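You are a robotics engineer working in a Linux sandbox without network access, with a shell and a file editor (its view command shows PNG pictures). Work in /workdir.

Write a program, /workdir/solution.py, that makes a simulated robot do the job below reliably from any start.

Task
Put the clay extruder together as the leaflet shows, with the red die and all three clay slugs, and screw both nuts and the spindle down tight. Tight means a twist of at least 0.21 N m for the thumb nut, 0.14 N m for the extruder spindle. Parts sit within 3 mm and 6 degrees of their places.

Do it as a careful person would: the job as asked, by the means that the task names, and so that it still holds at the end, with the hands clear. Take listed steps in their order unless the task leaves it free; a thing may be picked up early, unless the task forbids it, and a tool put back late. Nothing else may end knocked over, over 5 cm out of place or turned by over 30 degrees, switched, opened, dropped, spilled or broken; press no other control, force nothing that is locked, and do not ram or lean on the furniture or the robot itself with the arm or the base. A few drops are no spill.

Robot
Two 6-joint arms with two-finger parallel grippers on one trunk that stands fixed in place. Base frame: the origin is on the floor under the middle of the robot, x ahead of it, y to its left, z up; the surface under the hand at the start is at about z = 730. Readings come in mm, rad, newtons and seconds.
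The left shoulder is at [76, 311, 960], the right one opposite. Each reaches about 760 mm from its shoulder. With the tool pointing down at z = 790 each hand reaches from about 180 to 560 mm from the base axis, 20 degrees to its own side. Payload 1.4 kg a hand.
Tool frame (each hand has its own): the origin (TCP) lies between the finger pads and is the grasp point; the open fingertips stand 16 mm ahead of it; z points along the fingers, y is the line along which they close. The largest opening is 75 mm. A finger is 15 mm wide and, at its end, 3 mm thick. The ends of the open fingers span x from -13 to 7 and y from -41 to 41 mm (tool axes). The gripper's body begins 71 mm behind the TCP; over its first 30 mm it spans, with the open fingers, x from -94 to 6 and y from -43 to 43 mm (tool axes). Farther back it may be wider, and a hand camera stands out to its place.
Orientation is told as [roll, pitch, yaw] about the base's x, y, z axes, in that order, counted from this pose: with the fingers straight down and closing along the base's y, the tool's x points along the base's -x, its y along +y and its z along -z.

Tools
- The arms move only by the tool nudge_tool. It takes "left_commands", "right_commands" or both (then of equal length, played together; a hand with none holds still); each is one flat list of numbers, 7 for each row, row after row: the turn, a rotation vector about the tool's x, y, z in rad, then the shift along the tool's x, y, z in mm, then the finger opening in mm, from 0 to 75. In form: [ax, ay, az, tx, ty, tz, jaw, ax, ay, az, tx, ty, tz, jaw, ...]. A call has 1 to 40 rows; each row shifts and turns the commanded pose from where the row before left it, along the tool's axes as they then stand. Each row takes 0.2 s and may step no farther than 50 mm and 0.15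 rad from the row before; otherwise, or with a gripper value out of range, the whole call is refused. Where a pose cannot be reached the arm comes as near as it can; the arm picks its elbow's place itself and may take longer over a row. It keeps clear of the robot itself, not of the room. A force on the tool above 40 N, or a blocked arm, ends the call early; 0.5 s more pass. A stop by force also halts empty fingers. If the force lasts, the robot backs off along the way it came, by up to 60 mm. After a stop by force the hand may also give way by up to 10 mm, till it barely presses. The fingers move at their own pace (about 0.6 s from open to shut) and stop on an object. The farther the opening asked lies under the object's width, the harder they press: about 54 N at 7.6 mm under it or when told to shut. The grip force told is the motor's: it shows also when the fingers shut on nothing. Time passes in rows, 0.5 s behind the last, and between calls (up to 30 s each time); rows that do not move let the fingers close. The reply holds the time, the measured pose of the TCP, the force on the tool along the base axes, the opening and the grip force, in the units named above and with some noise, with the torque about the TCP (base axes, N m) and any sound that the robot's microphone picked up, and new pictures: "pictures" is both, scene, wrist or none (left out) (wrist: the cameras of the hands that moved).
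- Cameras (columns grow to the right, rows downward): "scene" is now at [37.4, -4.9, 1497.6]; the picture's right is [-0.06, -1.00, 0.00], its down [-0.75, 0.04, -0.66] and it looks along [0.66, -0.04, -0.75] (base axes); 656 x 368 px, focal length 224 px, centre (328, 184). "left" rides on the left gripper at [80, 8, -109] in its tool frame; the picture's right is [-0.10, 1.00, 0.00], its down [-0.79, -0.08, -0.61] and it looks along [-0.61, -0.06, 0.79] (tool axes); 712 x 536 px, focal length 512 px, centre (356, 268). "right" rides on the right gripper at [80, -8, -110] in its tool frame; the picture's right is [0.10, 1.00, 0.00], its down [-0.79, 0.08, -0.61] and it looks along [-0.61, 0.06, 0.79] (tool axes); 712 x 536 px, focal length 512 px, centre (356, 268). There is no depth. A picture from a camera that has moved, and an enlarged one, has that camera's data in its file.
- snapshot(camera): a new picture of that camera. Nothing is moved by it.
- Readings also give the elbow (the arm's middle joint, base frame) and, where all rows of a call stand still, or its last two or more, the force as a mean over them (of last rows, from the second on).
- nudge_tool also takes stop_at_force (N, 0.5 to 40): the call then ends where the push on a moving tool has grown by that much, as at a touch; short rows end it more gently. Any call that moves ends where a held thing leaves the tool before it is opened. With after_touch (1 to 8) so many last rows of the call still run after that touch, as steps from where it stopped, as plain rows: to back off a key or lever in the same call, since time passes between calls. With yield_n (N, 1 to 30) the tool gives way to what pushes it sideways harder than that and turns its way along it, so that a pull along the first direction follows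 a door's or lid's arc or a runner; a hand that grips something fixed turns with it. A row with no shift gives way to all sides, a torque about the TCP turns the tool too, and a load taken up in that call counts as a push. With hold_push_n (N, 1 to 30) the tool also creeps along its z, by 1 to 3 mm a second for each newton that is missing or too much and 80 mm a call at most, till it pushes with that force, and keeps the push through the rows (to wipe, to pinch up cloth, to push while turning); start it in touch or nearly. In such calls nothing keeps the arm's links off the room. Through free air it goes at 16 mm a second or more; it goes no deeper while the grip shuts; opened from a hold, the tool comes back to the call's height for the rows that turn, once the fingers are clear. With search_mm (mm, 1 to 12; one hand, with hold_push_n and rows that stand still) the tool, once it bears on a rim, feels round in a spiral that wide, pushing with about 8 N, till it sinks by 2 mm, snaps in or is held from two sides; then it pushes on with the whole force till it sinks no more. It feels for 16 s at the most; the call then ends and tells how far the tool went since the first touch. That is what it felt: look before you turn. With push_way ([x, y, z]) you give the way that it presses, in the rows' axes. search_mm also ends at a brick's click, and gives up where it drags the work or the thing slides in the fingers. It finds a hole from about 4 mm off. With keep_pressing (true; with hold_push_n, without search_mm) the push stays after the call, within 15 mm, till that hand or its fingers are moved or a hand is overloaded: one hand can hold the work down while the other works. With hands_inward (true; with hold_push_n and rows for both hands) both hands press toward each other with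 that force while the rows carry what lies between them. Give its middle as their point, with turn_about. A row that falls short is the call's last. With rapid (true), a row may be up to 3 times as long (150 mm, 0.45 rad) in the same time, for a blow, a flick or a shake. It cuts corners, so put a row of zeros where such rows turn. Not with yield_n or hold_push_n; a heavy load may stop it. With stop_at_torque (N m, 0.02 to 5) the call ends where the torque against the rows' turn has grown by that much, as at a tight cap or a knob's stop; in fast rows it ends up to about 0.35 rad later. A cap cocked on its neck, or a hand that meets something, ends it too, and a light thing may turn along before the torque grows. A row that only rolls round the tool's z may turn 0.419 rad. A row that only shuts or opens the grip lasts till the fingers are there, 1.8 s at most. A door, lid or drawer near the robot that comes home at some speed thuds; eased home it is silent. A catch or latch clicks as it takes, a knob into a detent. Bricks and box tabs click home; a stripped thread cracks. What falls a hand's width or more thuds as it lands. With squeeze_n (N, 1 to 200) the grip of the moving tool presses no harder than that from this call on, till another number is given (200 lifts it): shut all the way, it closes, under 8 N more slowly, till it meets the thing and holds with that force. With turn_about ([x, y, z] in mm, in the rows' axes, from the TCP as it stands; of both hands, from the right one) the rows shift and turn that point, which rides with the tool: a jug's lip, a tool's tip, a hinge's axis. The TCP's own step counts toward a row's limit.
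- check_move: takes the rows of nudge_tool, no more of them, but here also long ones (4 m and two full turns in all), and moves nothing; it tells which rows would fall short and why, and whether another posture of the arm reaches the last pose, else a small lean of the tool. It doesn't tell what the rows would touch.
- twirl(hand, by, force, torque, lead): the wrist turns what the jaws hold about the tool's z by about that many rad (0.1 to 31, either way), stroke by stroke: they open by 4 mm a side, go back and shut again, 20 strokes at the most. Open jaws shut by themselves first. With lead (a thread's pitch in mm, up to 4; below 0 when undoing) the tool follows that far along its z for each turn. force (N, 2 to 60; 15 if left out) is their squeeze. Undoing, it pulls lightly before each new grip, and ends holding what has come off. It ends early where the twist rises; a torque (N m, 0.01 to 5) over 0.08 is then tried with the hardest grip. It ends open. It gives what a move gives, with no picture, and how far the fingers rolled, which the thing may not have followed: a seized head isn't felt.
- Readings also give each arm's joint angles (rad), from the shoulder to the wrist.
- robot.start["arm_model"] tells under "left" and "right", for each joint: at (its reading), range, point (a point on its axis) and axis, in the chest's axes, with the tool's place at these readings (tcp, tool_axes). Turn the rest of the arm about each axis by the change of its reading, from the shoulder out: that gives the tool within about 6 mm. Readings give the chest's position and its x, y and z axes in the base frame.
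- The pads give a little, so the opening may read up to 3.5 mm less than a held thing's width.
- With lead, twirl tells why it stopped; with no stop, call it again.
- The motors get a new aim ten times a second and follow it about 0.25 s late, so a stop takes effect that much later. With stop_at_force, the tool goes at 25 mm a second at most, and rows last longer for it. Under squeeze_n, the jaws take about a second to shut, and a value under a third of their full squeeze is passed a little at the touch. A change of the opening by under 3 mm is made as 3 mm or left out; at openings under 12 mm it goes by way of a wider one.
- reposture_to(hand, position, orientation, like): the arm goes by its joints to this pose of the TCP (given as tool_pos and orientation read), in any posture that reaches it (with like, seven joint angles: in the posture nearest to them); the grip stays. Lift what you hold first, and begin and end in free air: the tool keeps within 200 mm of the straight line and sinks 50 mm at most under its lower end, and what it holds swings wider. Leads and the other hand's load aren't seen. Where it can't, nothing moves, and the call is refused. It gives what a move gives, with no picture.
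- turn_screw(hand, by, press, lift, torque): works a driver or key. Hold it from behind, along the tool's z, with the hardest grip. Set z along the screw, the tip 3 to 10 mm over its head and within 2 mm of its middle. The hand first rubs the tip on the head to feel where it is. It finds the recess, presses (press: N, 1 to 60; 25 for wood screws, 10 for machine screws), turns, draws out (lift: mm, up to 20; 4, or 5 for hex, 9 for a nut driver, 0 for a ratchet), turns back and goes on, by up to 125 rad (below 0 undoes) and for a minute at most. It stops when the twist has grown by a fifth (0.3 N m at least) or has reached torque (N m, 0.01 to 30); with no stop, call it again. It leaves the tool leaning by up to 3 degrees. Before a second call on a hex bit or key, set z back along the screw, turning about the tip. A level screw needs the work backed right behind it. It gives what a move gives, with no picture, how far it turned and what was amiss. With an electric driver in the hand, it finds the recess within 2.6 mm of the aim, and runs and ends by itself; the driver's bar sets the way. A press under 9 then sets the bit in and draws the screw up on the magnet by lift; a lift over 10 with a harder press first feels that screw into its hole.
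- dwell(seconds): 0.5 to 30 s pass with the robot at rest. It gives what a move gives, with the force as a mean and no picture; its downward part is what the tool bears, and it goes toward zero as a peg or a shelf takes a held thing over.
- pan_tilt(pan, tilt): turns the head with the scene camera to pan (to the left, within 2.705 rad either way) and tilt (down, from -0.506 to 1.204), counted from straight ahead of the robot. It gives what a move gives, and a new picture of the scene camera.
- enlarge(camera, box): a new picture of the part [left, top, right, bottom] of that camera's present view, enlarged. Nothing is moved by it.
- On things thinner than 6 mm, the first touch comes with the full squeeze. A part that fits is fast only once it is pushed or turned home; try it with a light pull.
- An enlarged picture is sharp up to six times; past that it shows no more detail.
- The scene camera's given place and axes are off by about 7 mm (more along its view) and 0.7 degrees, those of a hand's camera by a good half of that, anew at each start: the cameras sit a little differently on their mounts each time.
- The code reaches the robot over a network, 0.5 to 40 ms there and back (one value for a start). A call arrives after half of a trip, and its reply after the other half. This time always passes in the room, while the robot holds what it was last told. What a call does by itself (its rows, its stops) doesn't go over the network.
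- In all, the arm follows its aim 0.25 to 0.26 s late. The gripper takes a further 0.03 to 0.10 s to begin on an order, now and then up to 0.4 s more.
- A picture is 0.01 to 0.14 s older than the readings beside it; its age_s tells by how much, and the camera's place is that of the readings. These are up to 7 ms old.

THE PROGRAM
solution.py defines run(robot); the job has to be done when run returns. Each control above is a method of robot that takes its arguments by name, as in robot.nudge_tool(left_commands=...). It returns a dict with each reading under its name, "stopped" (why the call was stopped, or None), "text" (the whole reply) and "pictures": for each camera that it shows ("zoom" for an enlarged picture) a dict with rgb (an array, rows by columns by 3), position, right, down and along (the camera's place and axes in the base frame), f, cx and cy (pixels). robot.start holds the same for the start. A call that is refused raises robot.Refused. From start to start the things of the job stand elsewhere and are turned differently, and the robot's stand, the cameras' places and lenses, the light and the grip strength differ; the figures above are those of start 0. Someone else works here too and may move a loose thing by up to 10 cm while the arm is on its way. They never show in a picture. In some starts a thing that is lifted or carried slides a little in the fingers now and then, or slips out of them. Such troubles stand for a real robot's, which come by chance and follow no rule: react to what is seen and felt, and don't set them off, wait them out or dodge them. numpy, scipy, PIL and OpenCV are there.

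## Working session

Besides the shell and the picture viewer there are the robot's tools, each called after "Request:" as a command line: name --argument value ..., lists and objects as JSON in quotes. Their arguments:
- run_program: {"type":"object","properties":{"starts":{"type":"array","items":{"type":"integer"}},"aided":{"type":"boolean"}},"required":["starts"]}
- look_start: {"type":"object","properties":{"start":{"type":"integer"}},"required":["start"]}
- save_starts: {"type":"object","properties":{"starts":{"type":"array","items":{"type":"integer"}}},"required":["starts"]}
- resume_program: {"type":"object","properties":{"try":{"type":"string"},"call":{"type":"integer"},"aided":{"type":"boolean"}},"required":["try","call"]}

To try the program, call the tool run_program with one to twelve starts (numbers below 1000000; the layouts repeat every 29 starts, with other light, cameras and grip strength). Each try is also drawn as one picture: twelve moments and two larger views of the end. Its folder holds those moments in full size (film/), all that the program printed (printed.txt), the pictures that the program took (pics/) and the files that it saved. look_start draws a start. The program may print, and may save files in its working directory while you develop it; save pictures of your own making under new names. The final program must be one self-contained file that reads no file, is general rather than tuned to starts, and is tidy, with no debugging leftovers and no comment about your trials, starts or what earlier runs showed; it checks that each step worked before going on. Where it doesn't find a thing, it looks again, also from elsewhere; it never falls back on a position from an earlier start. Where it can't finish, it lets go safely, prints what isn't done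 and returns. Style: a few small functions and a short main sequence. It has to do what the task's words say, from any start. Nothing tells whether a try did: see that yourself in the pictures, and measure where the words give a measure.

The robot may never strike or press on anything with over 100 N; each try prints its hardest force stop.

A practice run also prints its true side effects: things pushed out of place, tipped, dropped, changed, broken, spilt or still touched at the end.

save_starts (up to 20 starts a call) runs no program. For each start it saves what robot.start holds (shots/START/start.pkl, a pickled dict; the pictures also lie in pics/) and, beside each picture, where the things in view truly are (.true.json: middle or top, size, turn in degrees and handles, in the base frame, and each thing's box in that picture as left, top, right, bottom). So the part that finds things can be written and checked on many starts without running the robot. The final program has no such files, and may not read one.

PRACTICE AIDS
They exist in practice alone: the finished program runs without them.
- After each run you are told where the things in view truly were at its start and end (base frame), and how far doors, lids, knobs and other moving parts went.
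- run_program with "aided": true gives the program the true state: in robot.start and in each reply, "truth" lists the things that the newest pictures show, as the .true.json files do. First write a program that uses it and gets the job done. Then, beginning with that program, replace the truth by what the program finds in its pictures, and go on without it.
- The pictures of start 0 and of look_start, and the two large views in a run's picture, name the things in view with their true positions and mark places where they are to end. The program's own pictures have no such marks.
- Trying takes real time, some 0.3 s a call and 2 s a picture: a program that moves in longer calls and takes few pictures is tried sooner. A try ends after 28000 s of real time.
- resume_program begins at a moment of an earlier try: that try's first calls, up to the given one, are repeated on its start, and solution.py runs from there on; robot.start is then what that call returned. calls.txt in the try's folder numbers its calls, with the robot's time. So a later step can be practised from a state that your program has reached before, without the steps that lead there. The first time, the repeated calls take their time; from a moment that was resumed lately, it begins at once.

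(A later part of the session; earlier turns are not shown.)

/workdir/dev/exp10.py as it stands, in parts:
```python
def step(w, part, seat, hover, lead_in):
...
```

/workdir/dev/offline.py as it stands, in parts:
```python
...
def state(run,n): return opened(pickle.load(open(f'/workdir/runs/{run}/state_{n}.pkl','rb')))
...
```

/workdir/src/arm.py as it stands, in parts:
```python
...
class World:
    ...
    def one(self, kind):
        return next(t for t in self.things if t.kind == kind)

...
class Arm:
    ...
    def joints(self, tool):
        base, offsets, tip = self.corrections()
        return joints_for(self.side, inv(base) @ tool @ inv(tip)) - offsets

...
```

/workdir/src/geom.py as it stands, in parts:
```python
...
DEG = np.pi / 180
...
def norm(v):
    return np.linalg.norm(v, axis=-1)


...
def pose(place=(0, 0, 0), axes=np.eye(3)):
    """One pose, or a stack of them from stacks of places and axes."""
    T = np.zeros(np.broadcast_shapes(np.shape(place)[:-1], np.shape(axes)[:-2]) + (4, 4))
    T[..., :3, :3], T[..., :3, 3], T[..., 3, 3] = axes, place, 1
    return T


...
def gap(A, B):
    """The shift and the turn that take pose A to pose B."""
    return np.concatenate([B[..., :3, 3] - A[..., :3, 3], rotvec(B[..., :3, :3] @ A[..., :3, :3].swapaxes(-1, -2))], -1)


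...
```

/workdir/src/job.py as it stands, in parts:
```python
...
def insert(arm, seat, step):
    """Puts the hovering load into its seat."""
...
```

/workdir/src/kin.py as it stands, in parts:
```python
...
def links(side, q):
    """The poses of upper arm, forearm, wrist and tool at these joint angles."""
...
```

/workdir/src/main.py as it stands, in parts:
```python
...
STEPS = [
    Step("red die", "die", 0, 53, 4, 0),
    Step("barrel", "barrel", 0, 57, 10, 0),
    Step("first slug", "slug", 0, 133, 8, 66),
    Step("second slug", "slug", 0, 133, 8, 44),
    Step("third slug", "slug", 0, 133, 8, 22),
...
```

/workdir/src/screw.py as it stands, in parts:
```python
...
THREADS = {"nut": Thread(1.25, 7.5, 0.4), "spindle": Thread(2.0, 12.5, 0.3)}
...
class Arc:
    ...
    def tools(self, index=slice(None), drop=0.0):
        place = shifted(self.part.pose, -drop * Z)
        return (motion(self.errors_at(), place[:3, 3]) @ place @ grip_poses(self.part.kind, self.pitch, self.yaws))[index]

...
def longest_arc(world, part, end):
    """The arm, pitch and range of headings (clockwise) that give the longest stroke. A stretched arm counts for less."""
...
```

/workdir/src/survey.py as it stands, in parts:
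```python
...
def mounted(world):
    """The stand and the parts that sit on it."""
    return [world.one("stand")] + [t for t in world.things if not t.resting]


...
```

```bash
cd /workdir; cat src/plan.py src/kin.py; cat dev/common.py; cat tools/lg.sh
```

```text
from survey import *


# ---------------------------------------------------------------- choosing grips

Grip = collections.namedtuple("Grip", "width lowest squeeze")  # lowest: the fingertips' height over the part's foot
GRIPS = {"die": Grip(46, 5.5, 30), "barrel": Grip(55, 58, 40), "slug": Grip(38, 10, 6), "piston": Grip(22, 11, 30),
         "yoke": Grip(30, 2.5, 40), "nut": Grip(29, 4, 30), "spindle": Grip(45, 84, 200)}
PAD = pose((0, 0, 9))  # the middle of the fingertips' pads
PITCHES = np.r_[-90:-40:10, -40:-20:5, -20:40:10, 40:60:5, 60:101:10] * DEG
BACKS = ((0, 4), (12, 7), (30, 10), (55, 12), (85, 12), (120, 12))  # mm back from a grip, and the gap wanted there
SKEWS = [(0, 0), (-14, 0), (14, 0), (0, 4), (-14, 4), (14, 4), (-22, 4), (22, 4)]  # degrees of roll, mm higher
LOOK_FROM = 55  # mm back from a grip
Way = collections.namedtuple("Way", "merit grip back rise")  # how far the open hand must go back, and the loaded one up
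Choice = collections.namedtuple("Choice", "merit arm part way grips")  # grips: those that the way to take a part allows later


def grip_poses(kind, pitch, yaw, shallower=0.0):
    """Tool poses in a part's axes: the fingers close across its axis, and lean against it by the pitch."""
    height = GRIPS[kind].lowest + shallower + 6.5 * (abs(np.cos(pitch)) + abs(np.sin(pitch)))
    return turn(Z, yaw, np.multiply.outer(height, Z)) @ turn(Y, -pitch) @ pose(axes=DOWN) @ inv(PAD)


def spins(kind):
    """The turns about its axis that a part doesn't mind."""
    return np.arange(0, 360, 180 if kind == "yoke" else 10) * DEG


def grip_table(kind, makeshift):
    """The grips of a part; those of one row differ only by a spin. Makeshift ones will only do to move it about."""
    rows = [(pitch, 0.0, shallower) for shallower in (0, 2.5) for pitch in PITCHES]
    if makeshift and kind == "yoke":
        rows += [(pitch, yaw * DEG, 13.0) for pitch in PITCHES[::2] for yaw in range(15, 180, 15)]  # by the bush
    pitch, yaw, shallower = np.array(rows).T[..., None]
    return grip_poses(kind, pitch, yaw + spins(kind), shallower)


def rolled(grips, angle):
    """The grips, tipped so that the pads don't meet the part squarely; it comes square as they shut."""
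    pads = (grips @ PAD)[..., :3, 3]
    return turn(np.cross(grips[..., :3, 1], Z), angle, pads) @ pose(-pads) @ grips


def backed(tool, distance):
    return tool @ pose((0, 0, -distance))


def ways_out(arm, tools, opening, least, ignore=(), upward=False):
    """For each tool pose: how easily (0 to 1) the hand backs or rises out of it, and how far it must go to be clear."""
    so_far, best, back, live = np.ones(len(tools)), np.full(len(tools), 0.2), np.zeros(len(tools)), np.arange(len(tools))
    for distance, wanted in BACKS:
        q = arm.joints(shifted(tools[live], distance * Z) if upward else backed(tools[live], distance))
        so_far[live] = np.minimum(so_far[live], joint_room(q) / 0.2)
        live, q = live[so_far[live] > best[live]], q[so_far[live] > best[live]]
        if not len(live):
            break
        gaps = arm.clearance(q, opening, ignore=ignore, enough=18.0)
        so_far[live] = np.minimum(so_far[live], gaps / wanted)
        if distance >= least:
            merit = so_far[live] * (gaps / 18) ** 2
            back[live[merit > best[live]]] = distance
            best[live] = np.maximum(best[live], merit)
        live = live[so_far[live] > best[live]]
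    return best * (back > 0), back


def best_ways(arm, kind, place, grips, opening, least, ignore=(), hover=0.0):
    """For each row of grips, the best one for a part at this place."""
    tools = (place @ grips).reshape(-1, 4, 4)
    merit, back = ways_out(arm, tools, opening, least, ignore)
    good, rise = np.flatnonzero(merit), np.zeros(len(tools))
    if hover:
        above, rise[good] = ways_out(arm, shifted(tools[good], hover * Z), GRIPS[kind].width, least, ignore, upward=True)
        merit[good] = np.minimum(merit[good], above)
    q = arm.joints(tools)
    merit += (merit > 0) * (0.1 * np.minimum(joint_room(q), 0.8) - 0.03 * abs(q[:, 5]))
    merit, back, rise = (values.reshape(grips.shape[:2]) for values in (merit, back, rise))
    return [Way(merit[row, i], grips[row, i], back[row, i], rise[row, i]) for row, i in enumerate(merit.argmax(1))]


def takes(world, part, makeshift=False):
    """The ways in which the arms can take a part, with a good view of it. A leaning part may be taken askew, or higher."""
    grips, found = grip_table(part.kind, makeshift), []
    leaning = part.kind in ROUND and tilt(part.pose) > 12 * DEG
    for arm, (roll, higher) in itertools.product(world.arms, SKEWS if leaning else SKEWS[:1]):
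        skewed = shifted(rolled(grips, roll * DEG), higher * part.pose[2, :3])
        ways = best_ways(arm, part.kind, part.pose, skewed, GRIPS[part.kind].width + 14, LOOK_FROM, [arm.other])
        for row in np.flatnonzero([way.merit for way in ways]):
            sight = Sight(arm.lens, arm.camera_at(arm.joints(backed(part.pose @ ways[row].grip, LOOK_FROM))), [])
            shown = visible_edges(sight, [part], world.all_but(part))[2].sum() / visible_edges(sight, [part], [])[2].sum()
            merit = ways[row].merit * min(shown / 0.7, 1) * (0.9 if row >= len(PITCHES) else 1)
            found.append(Choice(merit * (1 - abs(roll) / 60 - higher / 30), arm, part, ways[row], grips[row]))
    return found


def choose(choices, goal, hover):
    """The best way to take a part, so that it can be put at the goal with the same grip."""
    found = [Choice(0.0, None, None, None, None)]
    for (arm, part), group in itertools.groupby(choices, key=lambda choice: (choice.arm, choice.part)):
        group = list(group)
        puts = best_ways(arm, part.kind, goal, np.array([c.grips for c in group]), GRIPS[part.kind].width + 4, 30, [part, arm.other], hover)
        found += [c._replace(merit=0.7 * min(c.merit, put.merit) + 0.15 * (c.merit + put.merit)) for c, put in zip(group, puts) if put.merit]
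    return max(found, key=lambda choice: choice.merit)


def free_rests(world, kind, ignore=(), lean=0, count=1000):
    """Poses, drawn at random, at which a part would lie on the board well clear of other things."""
    rng, board, shape = world.rng, world.one("board"), SHAPES[kind]
    axes = turn(Z, rng.uniform(0, 2 * np.pi, count)) @ turn(X, (lean + 78 * (kind == "spindle")) * DEG)
    spots = apply(board.pose, rng.uniform([-300, -90, PLATE], [300, 90, PLATE], (count, 3)))
    rests = pose(spots) @ axes @ pose(-shape.middle)
    points = apply(rests, shape.points[::5])
    rests[:, 2, 3] += spots[:, 2] - points[..., 2].min(1)
    on_board = (abs(apply(inv(board.pose), points.reshape(-1, 3))[:, :2]).reshape(count, -1, 2) < [320, 100]).all((1, 2))
    gaps = clearance([(shape, rests)], standing(world.all_but(*ignore)), count)
    order = np.argsort(norm(spots[:, :2] - [400, 0]) / 8 - gaps + rng.normal(0, 10, count))
    return rests[order[(on_board & (gaps > 20))[order]]]


def choose_relay(world, part, goal, hover):
    """A place to put a part down, from which it is easier to take to the goal, and the choice that gets it there."""
    home, choices, found = part.pose, takes(world, part, makeshift=True), (0.0, None, None)
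    for rest in free_rests(world, part.kind, [part])[:40]:
        first = choose(choices, rest, 15)
        if first.merit > found[0] + 0.05:
            part.pose = rest
            merit = min(first.merit, choose(takes(world, part), goal, hover).merit + 0.1)
            part.pose = home
            found = max(found, (merit, first, rest), key=lambda f: f[0])
        if found[0] > 0.8:
            break
    return found
from geom import *


# ---------------------------------------------------------------- the arm's kinematics

DOWN = np.diag([-1.0, 1.0, -1.0])
JOINT_LOW = np.array([-2.583, -1.536, 0.30, -1.536, 0.035, -2.059])
JOINT_HIGH = np.array([3.019, 2.059, 3.054, 1.536, 3.107, 2.059])
WRIST_TO_TOOL = pose((-44, 0, -166.3), DOWN)
UPPER_ARM = Shape(Solid((76, 76), -70, 305), spacing=10)
FOREARM = Shape(Hull([(x, y, z + rise) for x, rise in ((-40, 0), (60, 55), (280, 60)) for y in (-40, 40) for z in (-38, 38)]), spacing=10)
WRIST = Shape(Solid((70, 70), -110, 30), Solid((60, 64), -106, -42, 55), spacing=8)
TRUNK = Thing("robot", np.eye(4), Shape(Solid((330, 840), 600, 1000), spacing=100))


def shoulder(side):
    return np.array([60.0, 300.0 * side, 960.0])


def links(side, q):
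    """The poses of upper arm, forearm, wrist and tool at these joint angles."""
    q = np.moveaxis(q, -1, 0)
    upper = turn(Z, q[0], shoulder(side)) @ turn(Y, q[1], (20, 0, 0))
    fore = upper @ turn(Y, q[2] - np.pi / 2, (0, 0, 264))
    wrist = fore @ turn(Y, q[3] - np.pi / 2, (245, 0, 60))
    return upper, fore, wrist, wrist @ turn(X, np.pi / 2 - q[4], (0, 0, -74)) @ turn(Z, -q[5]) @ WRIST_TO_TOOL


def joints_for(side, tool):
    """The joint angles for a tool pose; out of reach, the elbow's angle falls below its limit."""
    hand = tool @ inv(WRIST_TO_TOOL)
    x, y, z = np.moveaxis(hand[..., :3, 3] - shoulder(side), -1, 0)
    swivel = np.arctan2(y, x)
    M = turn(Z, -swivel) @ hand
    pitch = np.arctan2(M[..., 0, 2], M[..., 2, 2])
    out, up = np.hypot(x, y) - 20 + 74 * np.sin(pitch), z + 74 * np.cos(pitch)
    span, upper, fore = np.hypot(out, up), 264, np.hypot(245, 60)
    lift = np.arctan2(out, up) - np.arccos(np.clip((upper ** 2 + span ** 2 - fore ** 2) / (2 * upper * span), -1, 1))
    elbow = np.arctan2(60, 245) + np.arccos(np.clip((span ** 2 - upper ** 2 - fore ** 2) / (2 * upper * fore), -1, 1))
    return np.stack([swivel, lift, elbow, pitch + np.pi - lift - elbow, np.arccos(np.clip(-M[..., 1, 2], -1, 1)),
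                     -np.arctan2(M[..., 1, 0], M[..., 1, 1])], -1)


def joint_room(q):
    """How far the joints are from their limits (rad); the elbow needs more, as the arm goes weak when stretched."""
    return np.minimum((q - JOINT_LOW) * [1, 1, 0.4, 1, 1, 1], JOINT_HIGH - q).min(-1)


def hand_parts(tool, opening):
    """The shapes of a hand, with their poses."""
    return [(FINGERS[side], tool @ pose((0, side * opening / 2, 0))) for side in (-1, 1)] + [(PALM, tool), (CAMERA, tool)]
from main import *
import pickle, time, traceback, sys, os, json
np.set_printoptions(suppress=True, precision=2, linewidth=200)
LOGF = open('log.txt', 'w') if __name__ != 'common' else None
VIEWF = open('views.pkl', 'wb') if LOGF else None
def log(*a):
    print(*a, file=LOGF, flush=True)
def short(t): return t['name'].split()[-1]
class Proxy:
    def __init__(s, robot):
        s._r = robot; s.start = robot.start; s.Refused = robot.Refused; s.n = 0; s.truth = robot.start.get('truth'); s.known = {}
    def __getattr__(s, name):
        def f(**k):
            t = time.time(); r = getattr(s._r, name)(**k); s.n += 1
            if r.get('truth'): s.truth = r['truth']
            h = 'left' if 'left_commands' in k or k.get('hand') == 'left' or k.get('camera') == 'left' else 'right'
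            o = {a: (len(b) // 7 if 'commands' in a else b) for a, b in k.items()}
            extra = ' | '.join(l for l in r['text'].split('\n') if not l.startswith(('clock','left_','right_','chest','head pan','truth')) and 'joints allow' not in l)[:400]
            if name in ('snapshot', 'enlarge'): log(f"#{s.n} {name} {k['camera']} [{time.time()-t:.1f}s]")
            else: log(f"#{s.n} {name} {o} t={r.get('clock')} {r.get(h+'_tool_pos')} F{r.get(h+'_wrist_force')} M{r.get(h+'_wrist_torque')} o={r.get(h+'_opening')} g={r.get(h+'_finger_force')} {r.get('stopped')} {extra} [{time.time()-t:.1f}s]")
            return r
        return f
def state_of(w):
    lens = lambda o: dict(o.lens, rgb=o.lens['rgb'].shape)
    return dict(n=w.robot.n, arms=[(a.errors, a.mount, a.jaw, a.load and (a.load.kind, a.load.pose), a.aim) for a in w.arms], head=w.head.errors,
                things=[(t.kind, t.pose, t.resting) for t in w.things], lens=[lens(o) for o in (w.head, *w.arms)], truth=w.robot.truth,
                readings={a: b for a, b in w.readings.items() if a not in ('pictures', 'text', 'truth', 'arm_model')})
def world_of(robot, st):
    first = robot.start; robot.n = st['n']
    pics = {k: dict(l, rgb=np.zeros(l['rgb'], np.uint8)) for k, l in zip(('scene', 'left', 'right'), st['lens'])}
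    robot.start = dict(st['readings'], pictures=pics)
    w = World(robot); robot.start = first; w.head.errors = st['head']
    for a, (e, m, j, l, aim) in zip(w.arms, st['arms']): a.errors, a.mount, a.jaw, a.load, a.aim = e, m, j, l and Thing(*l, resting=False), aim
    w.things = [Thing(k, T, resting=r) for k, T, r in st['things']]
    return w
def checkpoint(w, tag):
    if LOGF: pickle.dump(state_of(w), open(f'state_{w.robot.n}.pkl', 'wb')); log('CHECKPOINT', tag, w.robot.n, round(time.process_time()))
def restore(robot, run, n): return world_of(robot, pickle.load(open(f'/workdir/runs/{run}/state_{n}.pkl', 'rb')))
if LOGF:
    _init = View.__init__
    def _record(s, picture, owner, stance, blockers):
        _init(s, picture, owner, stance, blockers)
        png = cv2.imencode('.png', np.clip(picture['rgb'], 0, 255).astype(np.uint8), [cv2.IMWRITE_PNG_COMPRESSION, 1])[1]
        pickle.dump(dict(state_of(owner.world), picture=dict(picture, rgb=png), owner=getattr(owner, 'name', 'head'), by=sys._getframe(2).f_code.co_name), VIEWF); VIEWF.flush()
    View.__init__ = _record
def truth_things(truth):
    out = []
    for t in truth:
        k = short(t)
        if k not in SHAPES or k == 'leaflet': continue
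        T = turn(Z, t['yaw'] * DEG, t['centre']) @ pose((0, 0, -t['size'][2] / 2))
        th = Thing(k, T); th.tilt = t['tilt']; out.append(th)
        if k == 'board': out.append(Thing('holder', T @ pose((287, -37, 12))))
    return out
def show(T): return f"{T[:3,3]} z{T[:3,2]/DEG} yaw {heading(T[:3,0])/DEG:.1f}"
def true_of(w, kind, near):
    c = [t for t in w.robot.truth or [] if t['name'].endswith(kind.split()[-1])]
    if c:
        t = min(c, key=lambda t: norm(np.subtract(t['centre'], near))); return t['centre'], t['yaw'], t['tilt']
def versus(w, t):
    r = true_of(w, t.kind, t.middle)
    return f"{t.kind} {t.middle.round(1)} tilt {tilt(t.pose) / DEG:.0f}" + (f" TRUE d{(t.middle - r[0]).round(1)} tilt {r[2]}" if r else '')
def true_off(w, kind, seat):
    """the true place of the part's foot against the seat, by way of the true stand"""
    st = true_of(w, 'stand', seat[:3, 3])
    if not st: return ''
    mine = w.one('stand'); T = twin('stand', turn(Z, st[1] * DEG, st[0]) @ pose((0, 0, -92)), mine.pose) @ inv(mine.pose) @ seat
    r = true_of(w, kind, apply(T, SHAPES[kind].middle))
    return r and f"TRUE {(r[0] - apply(T, SHAPES[kind].middle)).round(1)} yaw {r[1]} tilt {r[2]} stand {st}"
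def report(w):
    st = true_of(w, 'stand', np.zeros(3))
    if not st: return ''
    T = inv(turn(Z, st[1] * DEG, st[0]) @ pose((0, 0, -92)))
    return ' '.join(f"{short(t)}{apply(T, t['centre']).round().astype(int).tolist()}/{t['tilt']}" for t in w.robot.truth if short(t) in GRIPS and norm(apply(T, t['centre'])[:2]) < 70)
job = run
def run(robot):
    p = Proxy(robot)
    try: (main if 'main' in globals() else job)(p)
    except Exception: print(traceback.format_exc()[-900:])
#!/bin/bash
# compact view of a run's log: lg.sh run [first line]
tail -n +${2:-1} /workdir/runs/$1/log.txt | grep -v -E "^#[0-9]+ (snapshot|enlarge)" | sed -E "s/nudge_tool \{'(l|r)[a-z]+_commands': /\1/; s/ None  ?\[.*//; s/, /,/g" | cut -c1-${3:-200}
```

```bash
cd /workdir; grep -n "TROUBLE" runs/035_start31/log.txt | head -20 | cut -c1-250; n=$(grep -n TROUBLE runs/035_start31/log.txt | head -1 | cut -d: -f1); tools/lg.sh 035_start31 $((n-25)) | head -40; echo; grep -n "TROUBLE" runs/035_start32/log.txt | head -20 | cut -c1-250; cat src/geom.py | sed -n 1,110p
```

```text
1044:TROUBLE row 18 steps farther than a row can; nothing moved
1084:TROUBLE row 18 steps farther than a row can; nothing moved
1109:TROUBLE row 5 steps farther than a row can; nothing moved
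1148:TROUBLE row 18 steps farther than a row can; nothing moved
1173:TROUBLE row 5 steps farther than a row can; nothing moved
1212:TROUBLE row 18 steps farther than a row can; nothing moved
1252:TROUBLE row 18 steps farther than a row can; nothing moved
1292:TROUBLE row 18 steps farther than a row can; nothing moved
  part 0.66 OFF [ 0.74 -0.04  0.35] TRUE [0.  0.  0.2] yaw 113.0 tilt 0 stand ([520.0,-35.0,834.0],-90.0,0)
CHECKPOINT mounted 462 198
ARC left 70.0 136 (np.int64(9),np.float64(55.0))
#463 r24} t=594.9 [270.4,-427.7,1001.2] F[0.1,-0.3,1.2] M[-0.01,0.03,-0.02] o=34.8 g=0.0
#464 l1} t=596.4 [452.2,93.7,892.7] F[0.1,0.2,-0.5] M[0.01,-0.01,-0.02] o=42.0 g=0.0
#465 l11} t=599.1 [461.2,19.2,960.2] F[-0.7,0.2,-0.6] M[0.0,0.04,-0.02] o=42.0 g=0.0
  anchor left 0.73 [-1.44  2.29 -1.03 -0.43  0.57  0.02] [0.05 0.11 0.55]
  knob 0.81 [-0.09 -0.27  0.49  0.27 -0.14 -0.  ] 181.5 TRUE [0.  0.  0.2] yaw 113.0 tilt 0 stand ([520.0,-35.0,834.0],-90.0,0)
#467 l9} t=601.7 [510.4,22.2,940.7] F[-0.4,0.6,-0.2] M[0.03,-0.01,0.02] o=42.0 g=0.1
#468 l13} t=604.8 [520.8,26.9,933.9] F[-3.0,0.0,0.0] M[0.05,0.01,0.02] o=42.0 g=0.1
  anchor left 0.79 [ 1.25  1.42  0.25 -0.13 -0.5  -0.31] [0.05 0.11 0.47]
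  knob 0.8 [-0.66  0.53 -0.23  0.31  0.17  0.  ] 181.7 TRUE [-0.   0.  -0.1] yaw 113.0 tilt 0 stand ([520.0,-35.0,834.0],-90.0,0)
#470 l9} t=607.5 [515.1,25.5,937.1] F[0.7,0.0,0.1] M[-0.02,-0.02,-0.04] o=42.0 g=0.0
  anchor left 0.8 [-0.39  1.65  0.63  0.03  0.06  0.07] [0.05 0.09 0.35]
  knob 0.76 [-0.49  0.34 -0.02  0.35  0.31 -0.  ] 181.6 TRUE [-0.  0.  0.] yaw 113.0 tilt 0 stand ([520.0,-35.0,834.0],-90.0,0)
#472 l9} t=610.3 [513.3,15.2,945.0] F[-1.0,2.4,-0.1] M[0.02,-0.04,0.03] o=42.0 g=0.1
  anchor left 0.74 [-0.74  0.22 -0.25  0.02 -0.19 -0.01] [0.05 0.1  0.28]
  knob 0.81 [-0.39 -0.48 -0.07 -0.19  0.54  0.  ] 181.6 TRUE [-0.  0.  0.] yaw 113.0 tilt 0 stand ([520.0,-35.0,834.0],-90.0,0)
  errors [-0.71  0.23 -0.25 -0.4   1.66  0.63  1.33  1.4   0.25]
#474 l1} t=611.3 [514.2,12.7,943.9] F[1.8,-2.6,-0.4] M[0.0,-0.01,0.02] o=42.0 g=0.0
#475 l1,'squeeze_n': 22} t=612.8 [514.2,13.1,944.3] F[-0.1,1.4,0.1] M[-0.02,-0.12,-0.03] o=29.1 g=19.4
TROUBLE row 18 steps farther than a row can; nothing moved
#476 l1} t=613.7 [514.0,12.9,944.5] F[-0.6,1.1,-0.2] M[-0.04,0.0,0.0] o=37.1 g=0.1
#477 l10,'stop_at_force': 30} t=616.6 [514.5,13.0,985.0] F[-1.6,2.1,-0.6] M[-0.02,0.01,0.01] o=37.1 g=0.0
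#478 l25} t=622.1 [264.9,423.7,1002.2] F[0.7,0.6,0.2] M[-0.01,0.03,-0.01] o=37.1 g=0.0
  follow board 0.89 0.53 [-0.14  0.02]
  follow leaflet 0.6 0.24 [-0.04  0.  ]
  follow holder 0.93 0.45 [-0.07  0.03]
  follow green die 1.0 0.64 [-0.02 -0.03]
  follow yellow die 1.0 0.65 [-0.05  0.  ]
  follow spindle 0.99 0.41 [ 0.09 -0.15]
  follow stand 0.62 0.28 [-0.78  0.01]
ARC left 70.0 136 (np.int64(33),np.float64(55.0))
#486 l1} t=624.9 [264.9,423.3,1002.0] F[0.3,-0.1,-0.4] M[0.0,0.0,0.0] o=42.1 g=0.1
#487 l22} t=629.8 [524.3,76.4,954.3] F[2.4,0.5,0.0] M[0.02,0.04,-0.03] o=42.1 g=0.0
  anchor left 0.8 [ 1.28  0.31  0.18 -0.36 -0.22 -0.43] [0.06 0.09 0.49]
  knob 0.77 [-0.4   0.36  0.19  0.43  0.1  -0.  ] 181.6 TRUE [-0.   0.   0.1] yaw 113.0 tilt 0 stand ([520.0,-35.0,834.0],-90.0,0)
#489 l10} t=632.6 [522.8,24.2,934.7] F[-1.6,0.3,0.0] M[-0.02,-0.02,0.02] o=42.1 g=0.0
#490 l1} t=633.4 [522.6,24.7,934.2] F[-2.8,0.0,-0.6] M[0.07,-0.01,0.01] o=42.1 g=0.1
  anchor left 0.77 [ 1.3   1.18  0.17 -0.18 -0.47 -0.42] [0.06 0.11 0.45]

837:TROUBLE the yoke can't be put there with this grip
1359:TROUBLE the nut has slid too far in the fingers
1804:TROUBLE row 13 steps farther than a row can; nothing moved
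1829:TROUBLE row 13 steps farther than a row can; nothing moved
1854:TROUBLE row 13 steps farther than a row can; nothing moved
1879:TROUBLE row 13 steps farther than a row can; nothing moved
1904:TROUBLE row 13 steps farther than a row can; nothing moved
1929:TROUBLE row 13 steps farther than a row can; nothing moved
1954:TROUBLE row 13 steps farther than a row can; nothing moved
1979:TROUBLE row 13 steps farther than a row can; nothing moved
import collections
import functools
import itertools

import cv2
import numpy as np
from scipy.spatial import ConvexHull
from scipy.spatial.transform import Rotation

X, Y, Z = np.eye(3)
DEG = np.pi / 180


class Trouble(Exception):
    """A step did not work."""


# ---------------------------------------------------------------- poses (4 x 4 matrices; mm, rad)

def norm(v):
    return np.linalg.norm(v, axis=-1)


def unit(v):
    return v / np.maximum(norm(v), 1e-9)[..., None]


def rot(vector):
    return Rotation.from_rotvec(np.reshape(vector, (-1, 3))).as_matrix().reshape(np.shape(vector) + (3,))


def rotvec(matrix):
    return Rotation.from_matrix(np.reshape(matrix, (-1, 3, 3))).as_rotvec().reshape(np.shape(matrix)[:-1])


def pose(place=(0, 0, 0), axes=np.eye(3)):
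    """One pose, or a stack of them from stacks of places and axes."""
    T = np.zeros(np.broadcast_shapes(np.shape(place)[:-1], np.shape(axes)[:-2]) + (4, 4))
    T[..., :3, :3], T[..., :3, 3], T[..., 3, 3] = axes, place, 1
    return T


def inv(T):
    return np.linalg.inv(T)


def apply(T, points):
    if T.ndim == 2:
        return np.asarray(points) @ T[:3, :3].T + T[:3, 3]
    return points @ T[..., :3, :3].swapaxes(-1, -2) + T[..., None, :3, 3]


def shifted(T, by):
    return pose(by) @ T


def motion(step, pivot=np.zeros(3)):
    """The motion that turns by step[3:] about the pivot and shifts by step[:3]."""
    R = rot(step[..., 3:])
    return pose(pivot + step[..., :3] - R @ pivot, R)


def gap(A, B):
    """The shift and the turn that take pose A to pose B."""
    return np.concatenate([B[..., :3, 3] - A[..., :3, 3], rotvec(B[..., :3, :3] @ A[..., :3, :3].swapaxes(-1, -2))], -1)


def between(A, B, share):
    return motion(np.multiply.outer(share, gap(A, B)), A[:3, 3]) @ A


def swing(a, b):
    """The shortest turn that takes direction a to direction b."""
    return rot(unit(np.cross(a, b)) * np.arccos(np.clip(unit(a) @ unit(b), -1, 1)))


def turn(axis, angle, place=(0, 0, 0)):
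    return pose(place, rot(np.multiply.outer(angle, axis)))


def tilt(T):
    return np.arccos(np.clip(T[2, 2], -1, 1))


def heading(v):
    return np.arctan2(v[..., 1], v[..., 0])


# ---------------------------------------------------------------- shapes

class Solid:
    """An upright box (size is a pair) or cylinder (size is its diameter), with bevels, bores or six flutes."""

    def __init__(self, size, low, high, x=0.0, bevel=(0, 0), bore=0.0, mouth=0.0, bores_at=(0.0,), flutes=0.0):
        self.half, self.low, self.high, self.x, self.flutes = np.array(size) / 2, low, high, x, flutes
        self.bevel, self.bore, self.mouth, self.bores_at = bevel, bore / 2, mouth, bores_at if bore else ()

    def distance(self, p):
        x, y = p[..., 0] - self.x, p[..., 1]
        side = np.maximum(abs(x) - self.half[0], abs(y) - self.half[1]) if self.half.ndim else np.hypot(x, y) - self.half
        if self.flutes:
            side = side + self.flutes * np.sin(3 * np.arctan2(y, x)) ** 2
        below, above = self.low - p[..., 2], p[..., 2] - self.high
        d = np.maximum(np.maximum(side, below), above)
        d = np.maximum(d, (side + np.maximum(below + self.bevel[0], above + self.bevel[1])) * 0.7071)
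        for at in self.bores_at:
            inside = self.bore - np.hypot(x - at, y)
            d = np.maximum(d, np.maximum(inside, (inside + self.mouth + above) * 0.7071))
        return d
```

```bash
cd /workdir; cat dev/offline.py dev/mock.py; ls runs/035_start31 runs/035_start32 | tr '\n' ' '
```

```text
import sys,json,pickle,time,builtins;sys.path[:0]=['/workdir/src','/workdir/dev','/workdir/tools']
builtins.log=print
import common
from common import *
builtins.versus=versus;builtins.true_of=true_of;builtins.checkpoint=lambda *a:None;builtins.show=show;builtins.true_off=true_off
from dv import draw,tile
class Still:
    start=None;truth=None
def records(run):
    f=open(f'/workdir/runs/{run}/views.pkl','rb')
    while True:
        try: yield pickle.load(f)
        except (EOFError,pickle.UnpicklingError): return
def opened(r):
    w=world_of(Still(),r);w.robot.truth=r['truth']
    if 'picture' not in r: return w
    pic=dict(r['picture'],rgb=cv2.imdecode(r['picture']['rgb'],1));o=w.head if r['owner']=='head' else w.arms[r['owner']=='right']
    return w,View(pic,o,told_pose(pic) if o is w.head else o.q,w.robot_parts())
def at(run,n): return opened(next(r for r in records(run) if r['n']>=n))
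def state(run,n): return opened(pickle.load(open(f'/workdir/runs/{run}/state_{n}.pkl','rb')))
def quiet(): builtins.log=lambda *a:None
"""a kinematic stand-in for the robot, to smoke-test code paths on recorded states"""
import sys;sys.path.insert(0,'/workdir/dev')
from offline import *
def mocked(r):
    w,v=opened(r);pic=dict(r['picture'],rgb=cv2.imdecode(r['picture']['rgb'],1))
    w.picture=lambda camera,box:pic
    def call(control,**k):
        for a in w.arms:
            if (c:=k.get(a.name+'_commands')):
                T=a.told
                for row in np.reshape(c,(-1,7)): T=T@pose(row[3:6],rot(row[:3]))
                w.readings[a.name+'_tool_pos']=T[:3,3];w.readings[a.name+'_orientation']=Rotation.from_matrix(T[:3,:3]@inv(DOWN)).as_euler('xyz')
                if row[6] or not a.load: w.readings[a.name+'_opening']=row[6]
                print('   move',a.name,len(c)//7,T[:3,3].round(),row[6])
        return dict(stopped=None,text='')
    w.call=call
    return w,v
runs/035_start31: calls.txt film film.png log.txt pics printed.txt solution.py state_118.pkl state_157.pkl state_182.pkl state_206.pkl state_233.pkl state_257.pkl state_282.pkl state_306.pkl state_331.pkl state_354.pkl state_380.pkl state_415.pkl state_440.pkl state_462.pkl state_48.pkl state_71.pkl state_94.pkl views.pkl  runs/035_start32: calls.txt film film.png log.txt pics printed.txt solution.py state_121.pkl state_146.pkl state_172.pkl state_195.pkl state_220.pkl state_243.pkl state_268.pkl state_291.pkl state_318.pkl state_343.pkl state_405.pkl state_430.pkl state_454.pkl state_48.pkl state_480.pkl state_602.pkl state_629.pkl state_688.pkl state_71.pkl state_710.pkl state_832.pkl state_859.pkl state_899.pkl state_95.pkl views.pkl 
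```

```bash
cd /workdir; cat > /tmp/t.py <<'E'
import sys;sys.path.insert(0,'/workdir/dev')
from offline import *
for run,n,k in (('035_start31',462,7),('035_start32',899,9)):
    w=state(run,n); part=mounted(w)[-1]; step=STEPS[k]
    end = w.one("stand").pose @ pose((step.x, 0, step.z - THREADS[part.kind].length))
    arc=longest_arc(w,part,end); a=arc.arm
    print(a.name,arc.pitch/DEG,len(arc.yaws))
    q=a.joints(arc.tools()); print(q[[0,1,-2,-1]])
    T=links(a.side,q)[3]; g=gap(T[:-1],T[1:]); print(norm(g[:,3:]).round(3)*1000)
E
OMP_NUM_THREADS=1 python /tmp/t.py; tools/lg.sh 035_start32 1785 | head -20
```

```text
left 70.0 35
[[-0.83  0.95  0.88  1.05  0.33 -1.29]
 [-0.83  0.83  1.11  0.77  0.35 -1.1 ]
 [-0.28  0.81  1.16  0.7   2.72  1.06]
 [-0.28  0.92  0.95  0.98  2.75  1.25]]
[64. 65. 66. 67. 68. 68. 69. 69. 69. 69. 69. 70. 70. 70. 70. 70. 70. 70. 70. 70. 70. 70. 70. 70. 70. 70. 71. 71. 71. 72. 73. 73. 75. 76.]
left 70.0 35
[[-0.73  0.59  1.23  1.22  0.32 -1.37]
 [-0.73  0.49  1.4   0.98  0.34 -1.18]
 [-0.09  0.53  1.35  1.04  2.73  1.22]
 [-0.09  0.63  1.18  1.3   2.75  1.42]]
[62. 64. 65. 66. 67. 68. 68. 69. 69. 69. 70. 70. 70. 70. 70. 70. 70. 70. 70. 70. 70. 70. 70. 70. 71. 71. 71. 71. 72. 73. 74. 75. 77. 78.]
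  anchor right 0.0 [0. 0. 0. 0. 0. 0.] [2.26 6.19 9.08]
  watch 159 15 1.66 60 [-68.96 207.81 114.18]
#896 l8} t=1286.9 [460.7,214.0,973.2] F[-1.2,-0.5,-0.8] M[-0.02,-0.03,-0.02] o=74.7 g=0.1
  anchor left 0.7 [-0.7  -0.38  1.05 -0.14 -0.22 -0.78] [0.04 0.06 0.42]
  watch 168 155 0.88 54 [-302.11  107.31  199.9 ]
#898 l14} t=1292.8 [288.5,195.6,1054.1] F[-0.2,0.0,-1.5] M[-0.02,-0.03,0.01] o=74.7 g=0.0
  anchor left 0.7 [ 0.36  2.34 -2.5  -0.09  0.35 -1.01] [0.04 0.06 0.36]
  part 0.73 OFF [0.43 0.35 0.65] TRUE [ 1.   1.  -0.5] yaw -96.0 tilt 0 stand ([467.0,119.0,834.0],-95.0,0)
CHECKPOINT mounted 899 270
ARC left 70.0 136 (np.int64(10),np.float64(55.0))
#900 r29} t=1300.5 [273.4,-426.1,997.0] F[-0.6,0.1,-1.0] M[0.01,0.0,-0.01] o=50.7 g=0.0
#901 l1} t=1301.4 [288.5,195.2,1054.2] F[1.2,0.1,-0.2] M[0.02,0.03,0.0] o=57.8 g=0.0
#902 l9} t=1303.8 [420.3,123.7,1010.8] F[-0.2,-0.8,0.7] M[0.0,0.04,0.01] o=57.8 g=0.1
  anchor left 0.0 [0. 0. 0. 0. 0. 0.] [2.15 5.6  7.86]
  knob 0.77 [ 0.21  0.14 -1.8  -0.23 -0.14 -3.3 ] 169.0 TRUE [ 1.   1.  -0.5] yaw -96.0 tilt 0 stand ([467.0,119.0,834.0],-95.0,0)
#904 l10} t=1306.5 [470.8,125.8,988.8] F[-1.1,0.2,0.7] M[-0.03,0.02,0.04] o=57.8 g=0.0
TROUBLE row 13 steps farther than a row can; nothing moved
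#905 l10,'stop_at_force': 30} t=1309.4 [472.7,125.7,1029.8] F[-0.3,-0.2,-0.5] M[-0.03,0.02,0.01] o=57.8 g=0.1
#906 r10,'stop_at_force': 30} t=1312.3 [271.6,-392.8,1019.0] F[-1.4,0.9,-1.1] M[-0.01,-0.02,-0.01] o=50.7 g=0.0
#907 l23} t=1317.4 [261.5,419.5,1004.6] F[0.4,0.5,0.0] M[0.02,-0.01,-0.03] o=57.8 g=0.1
```

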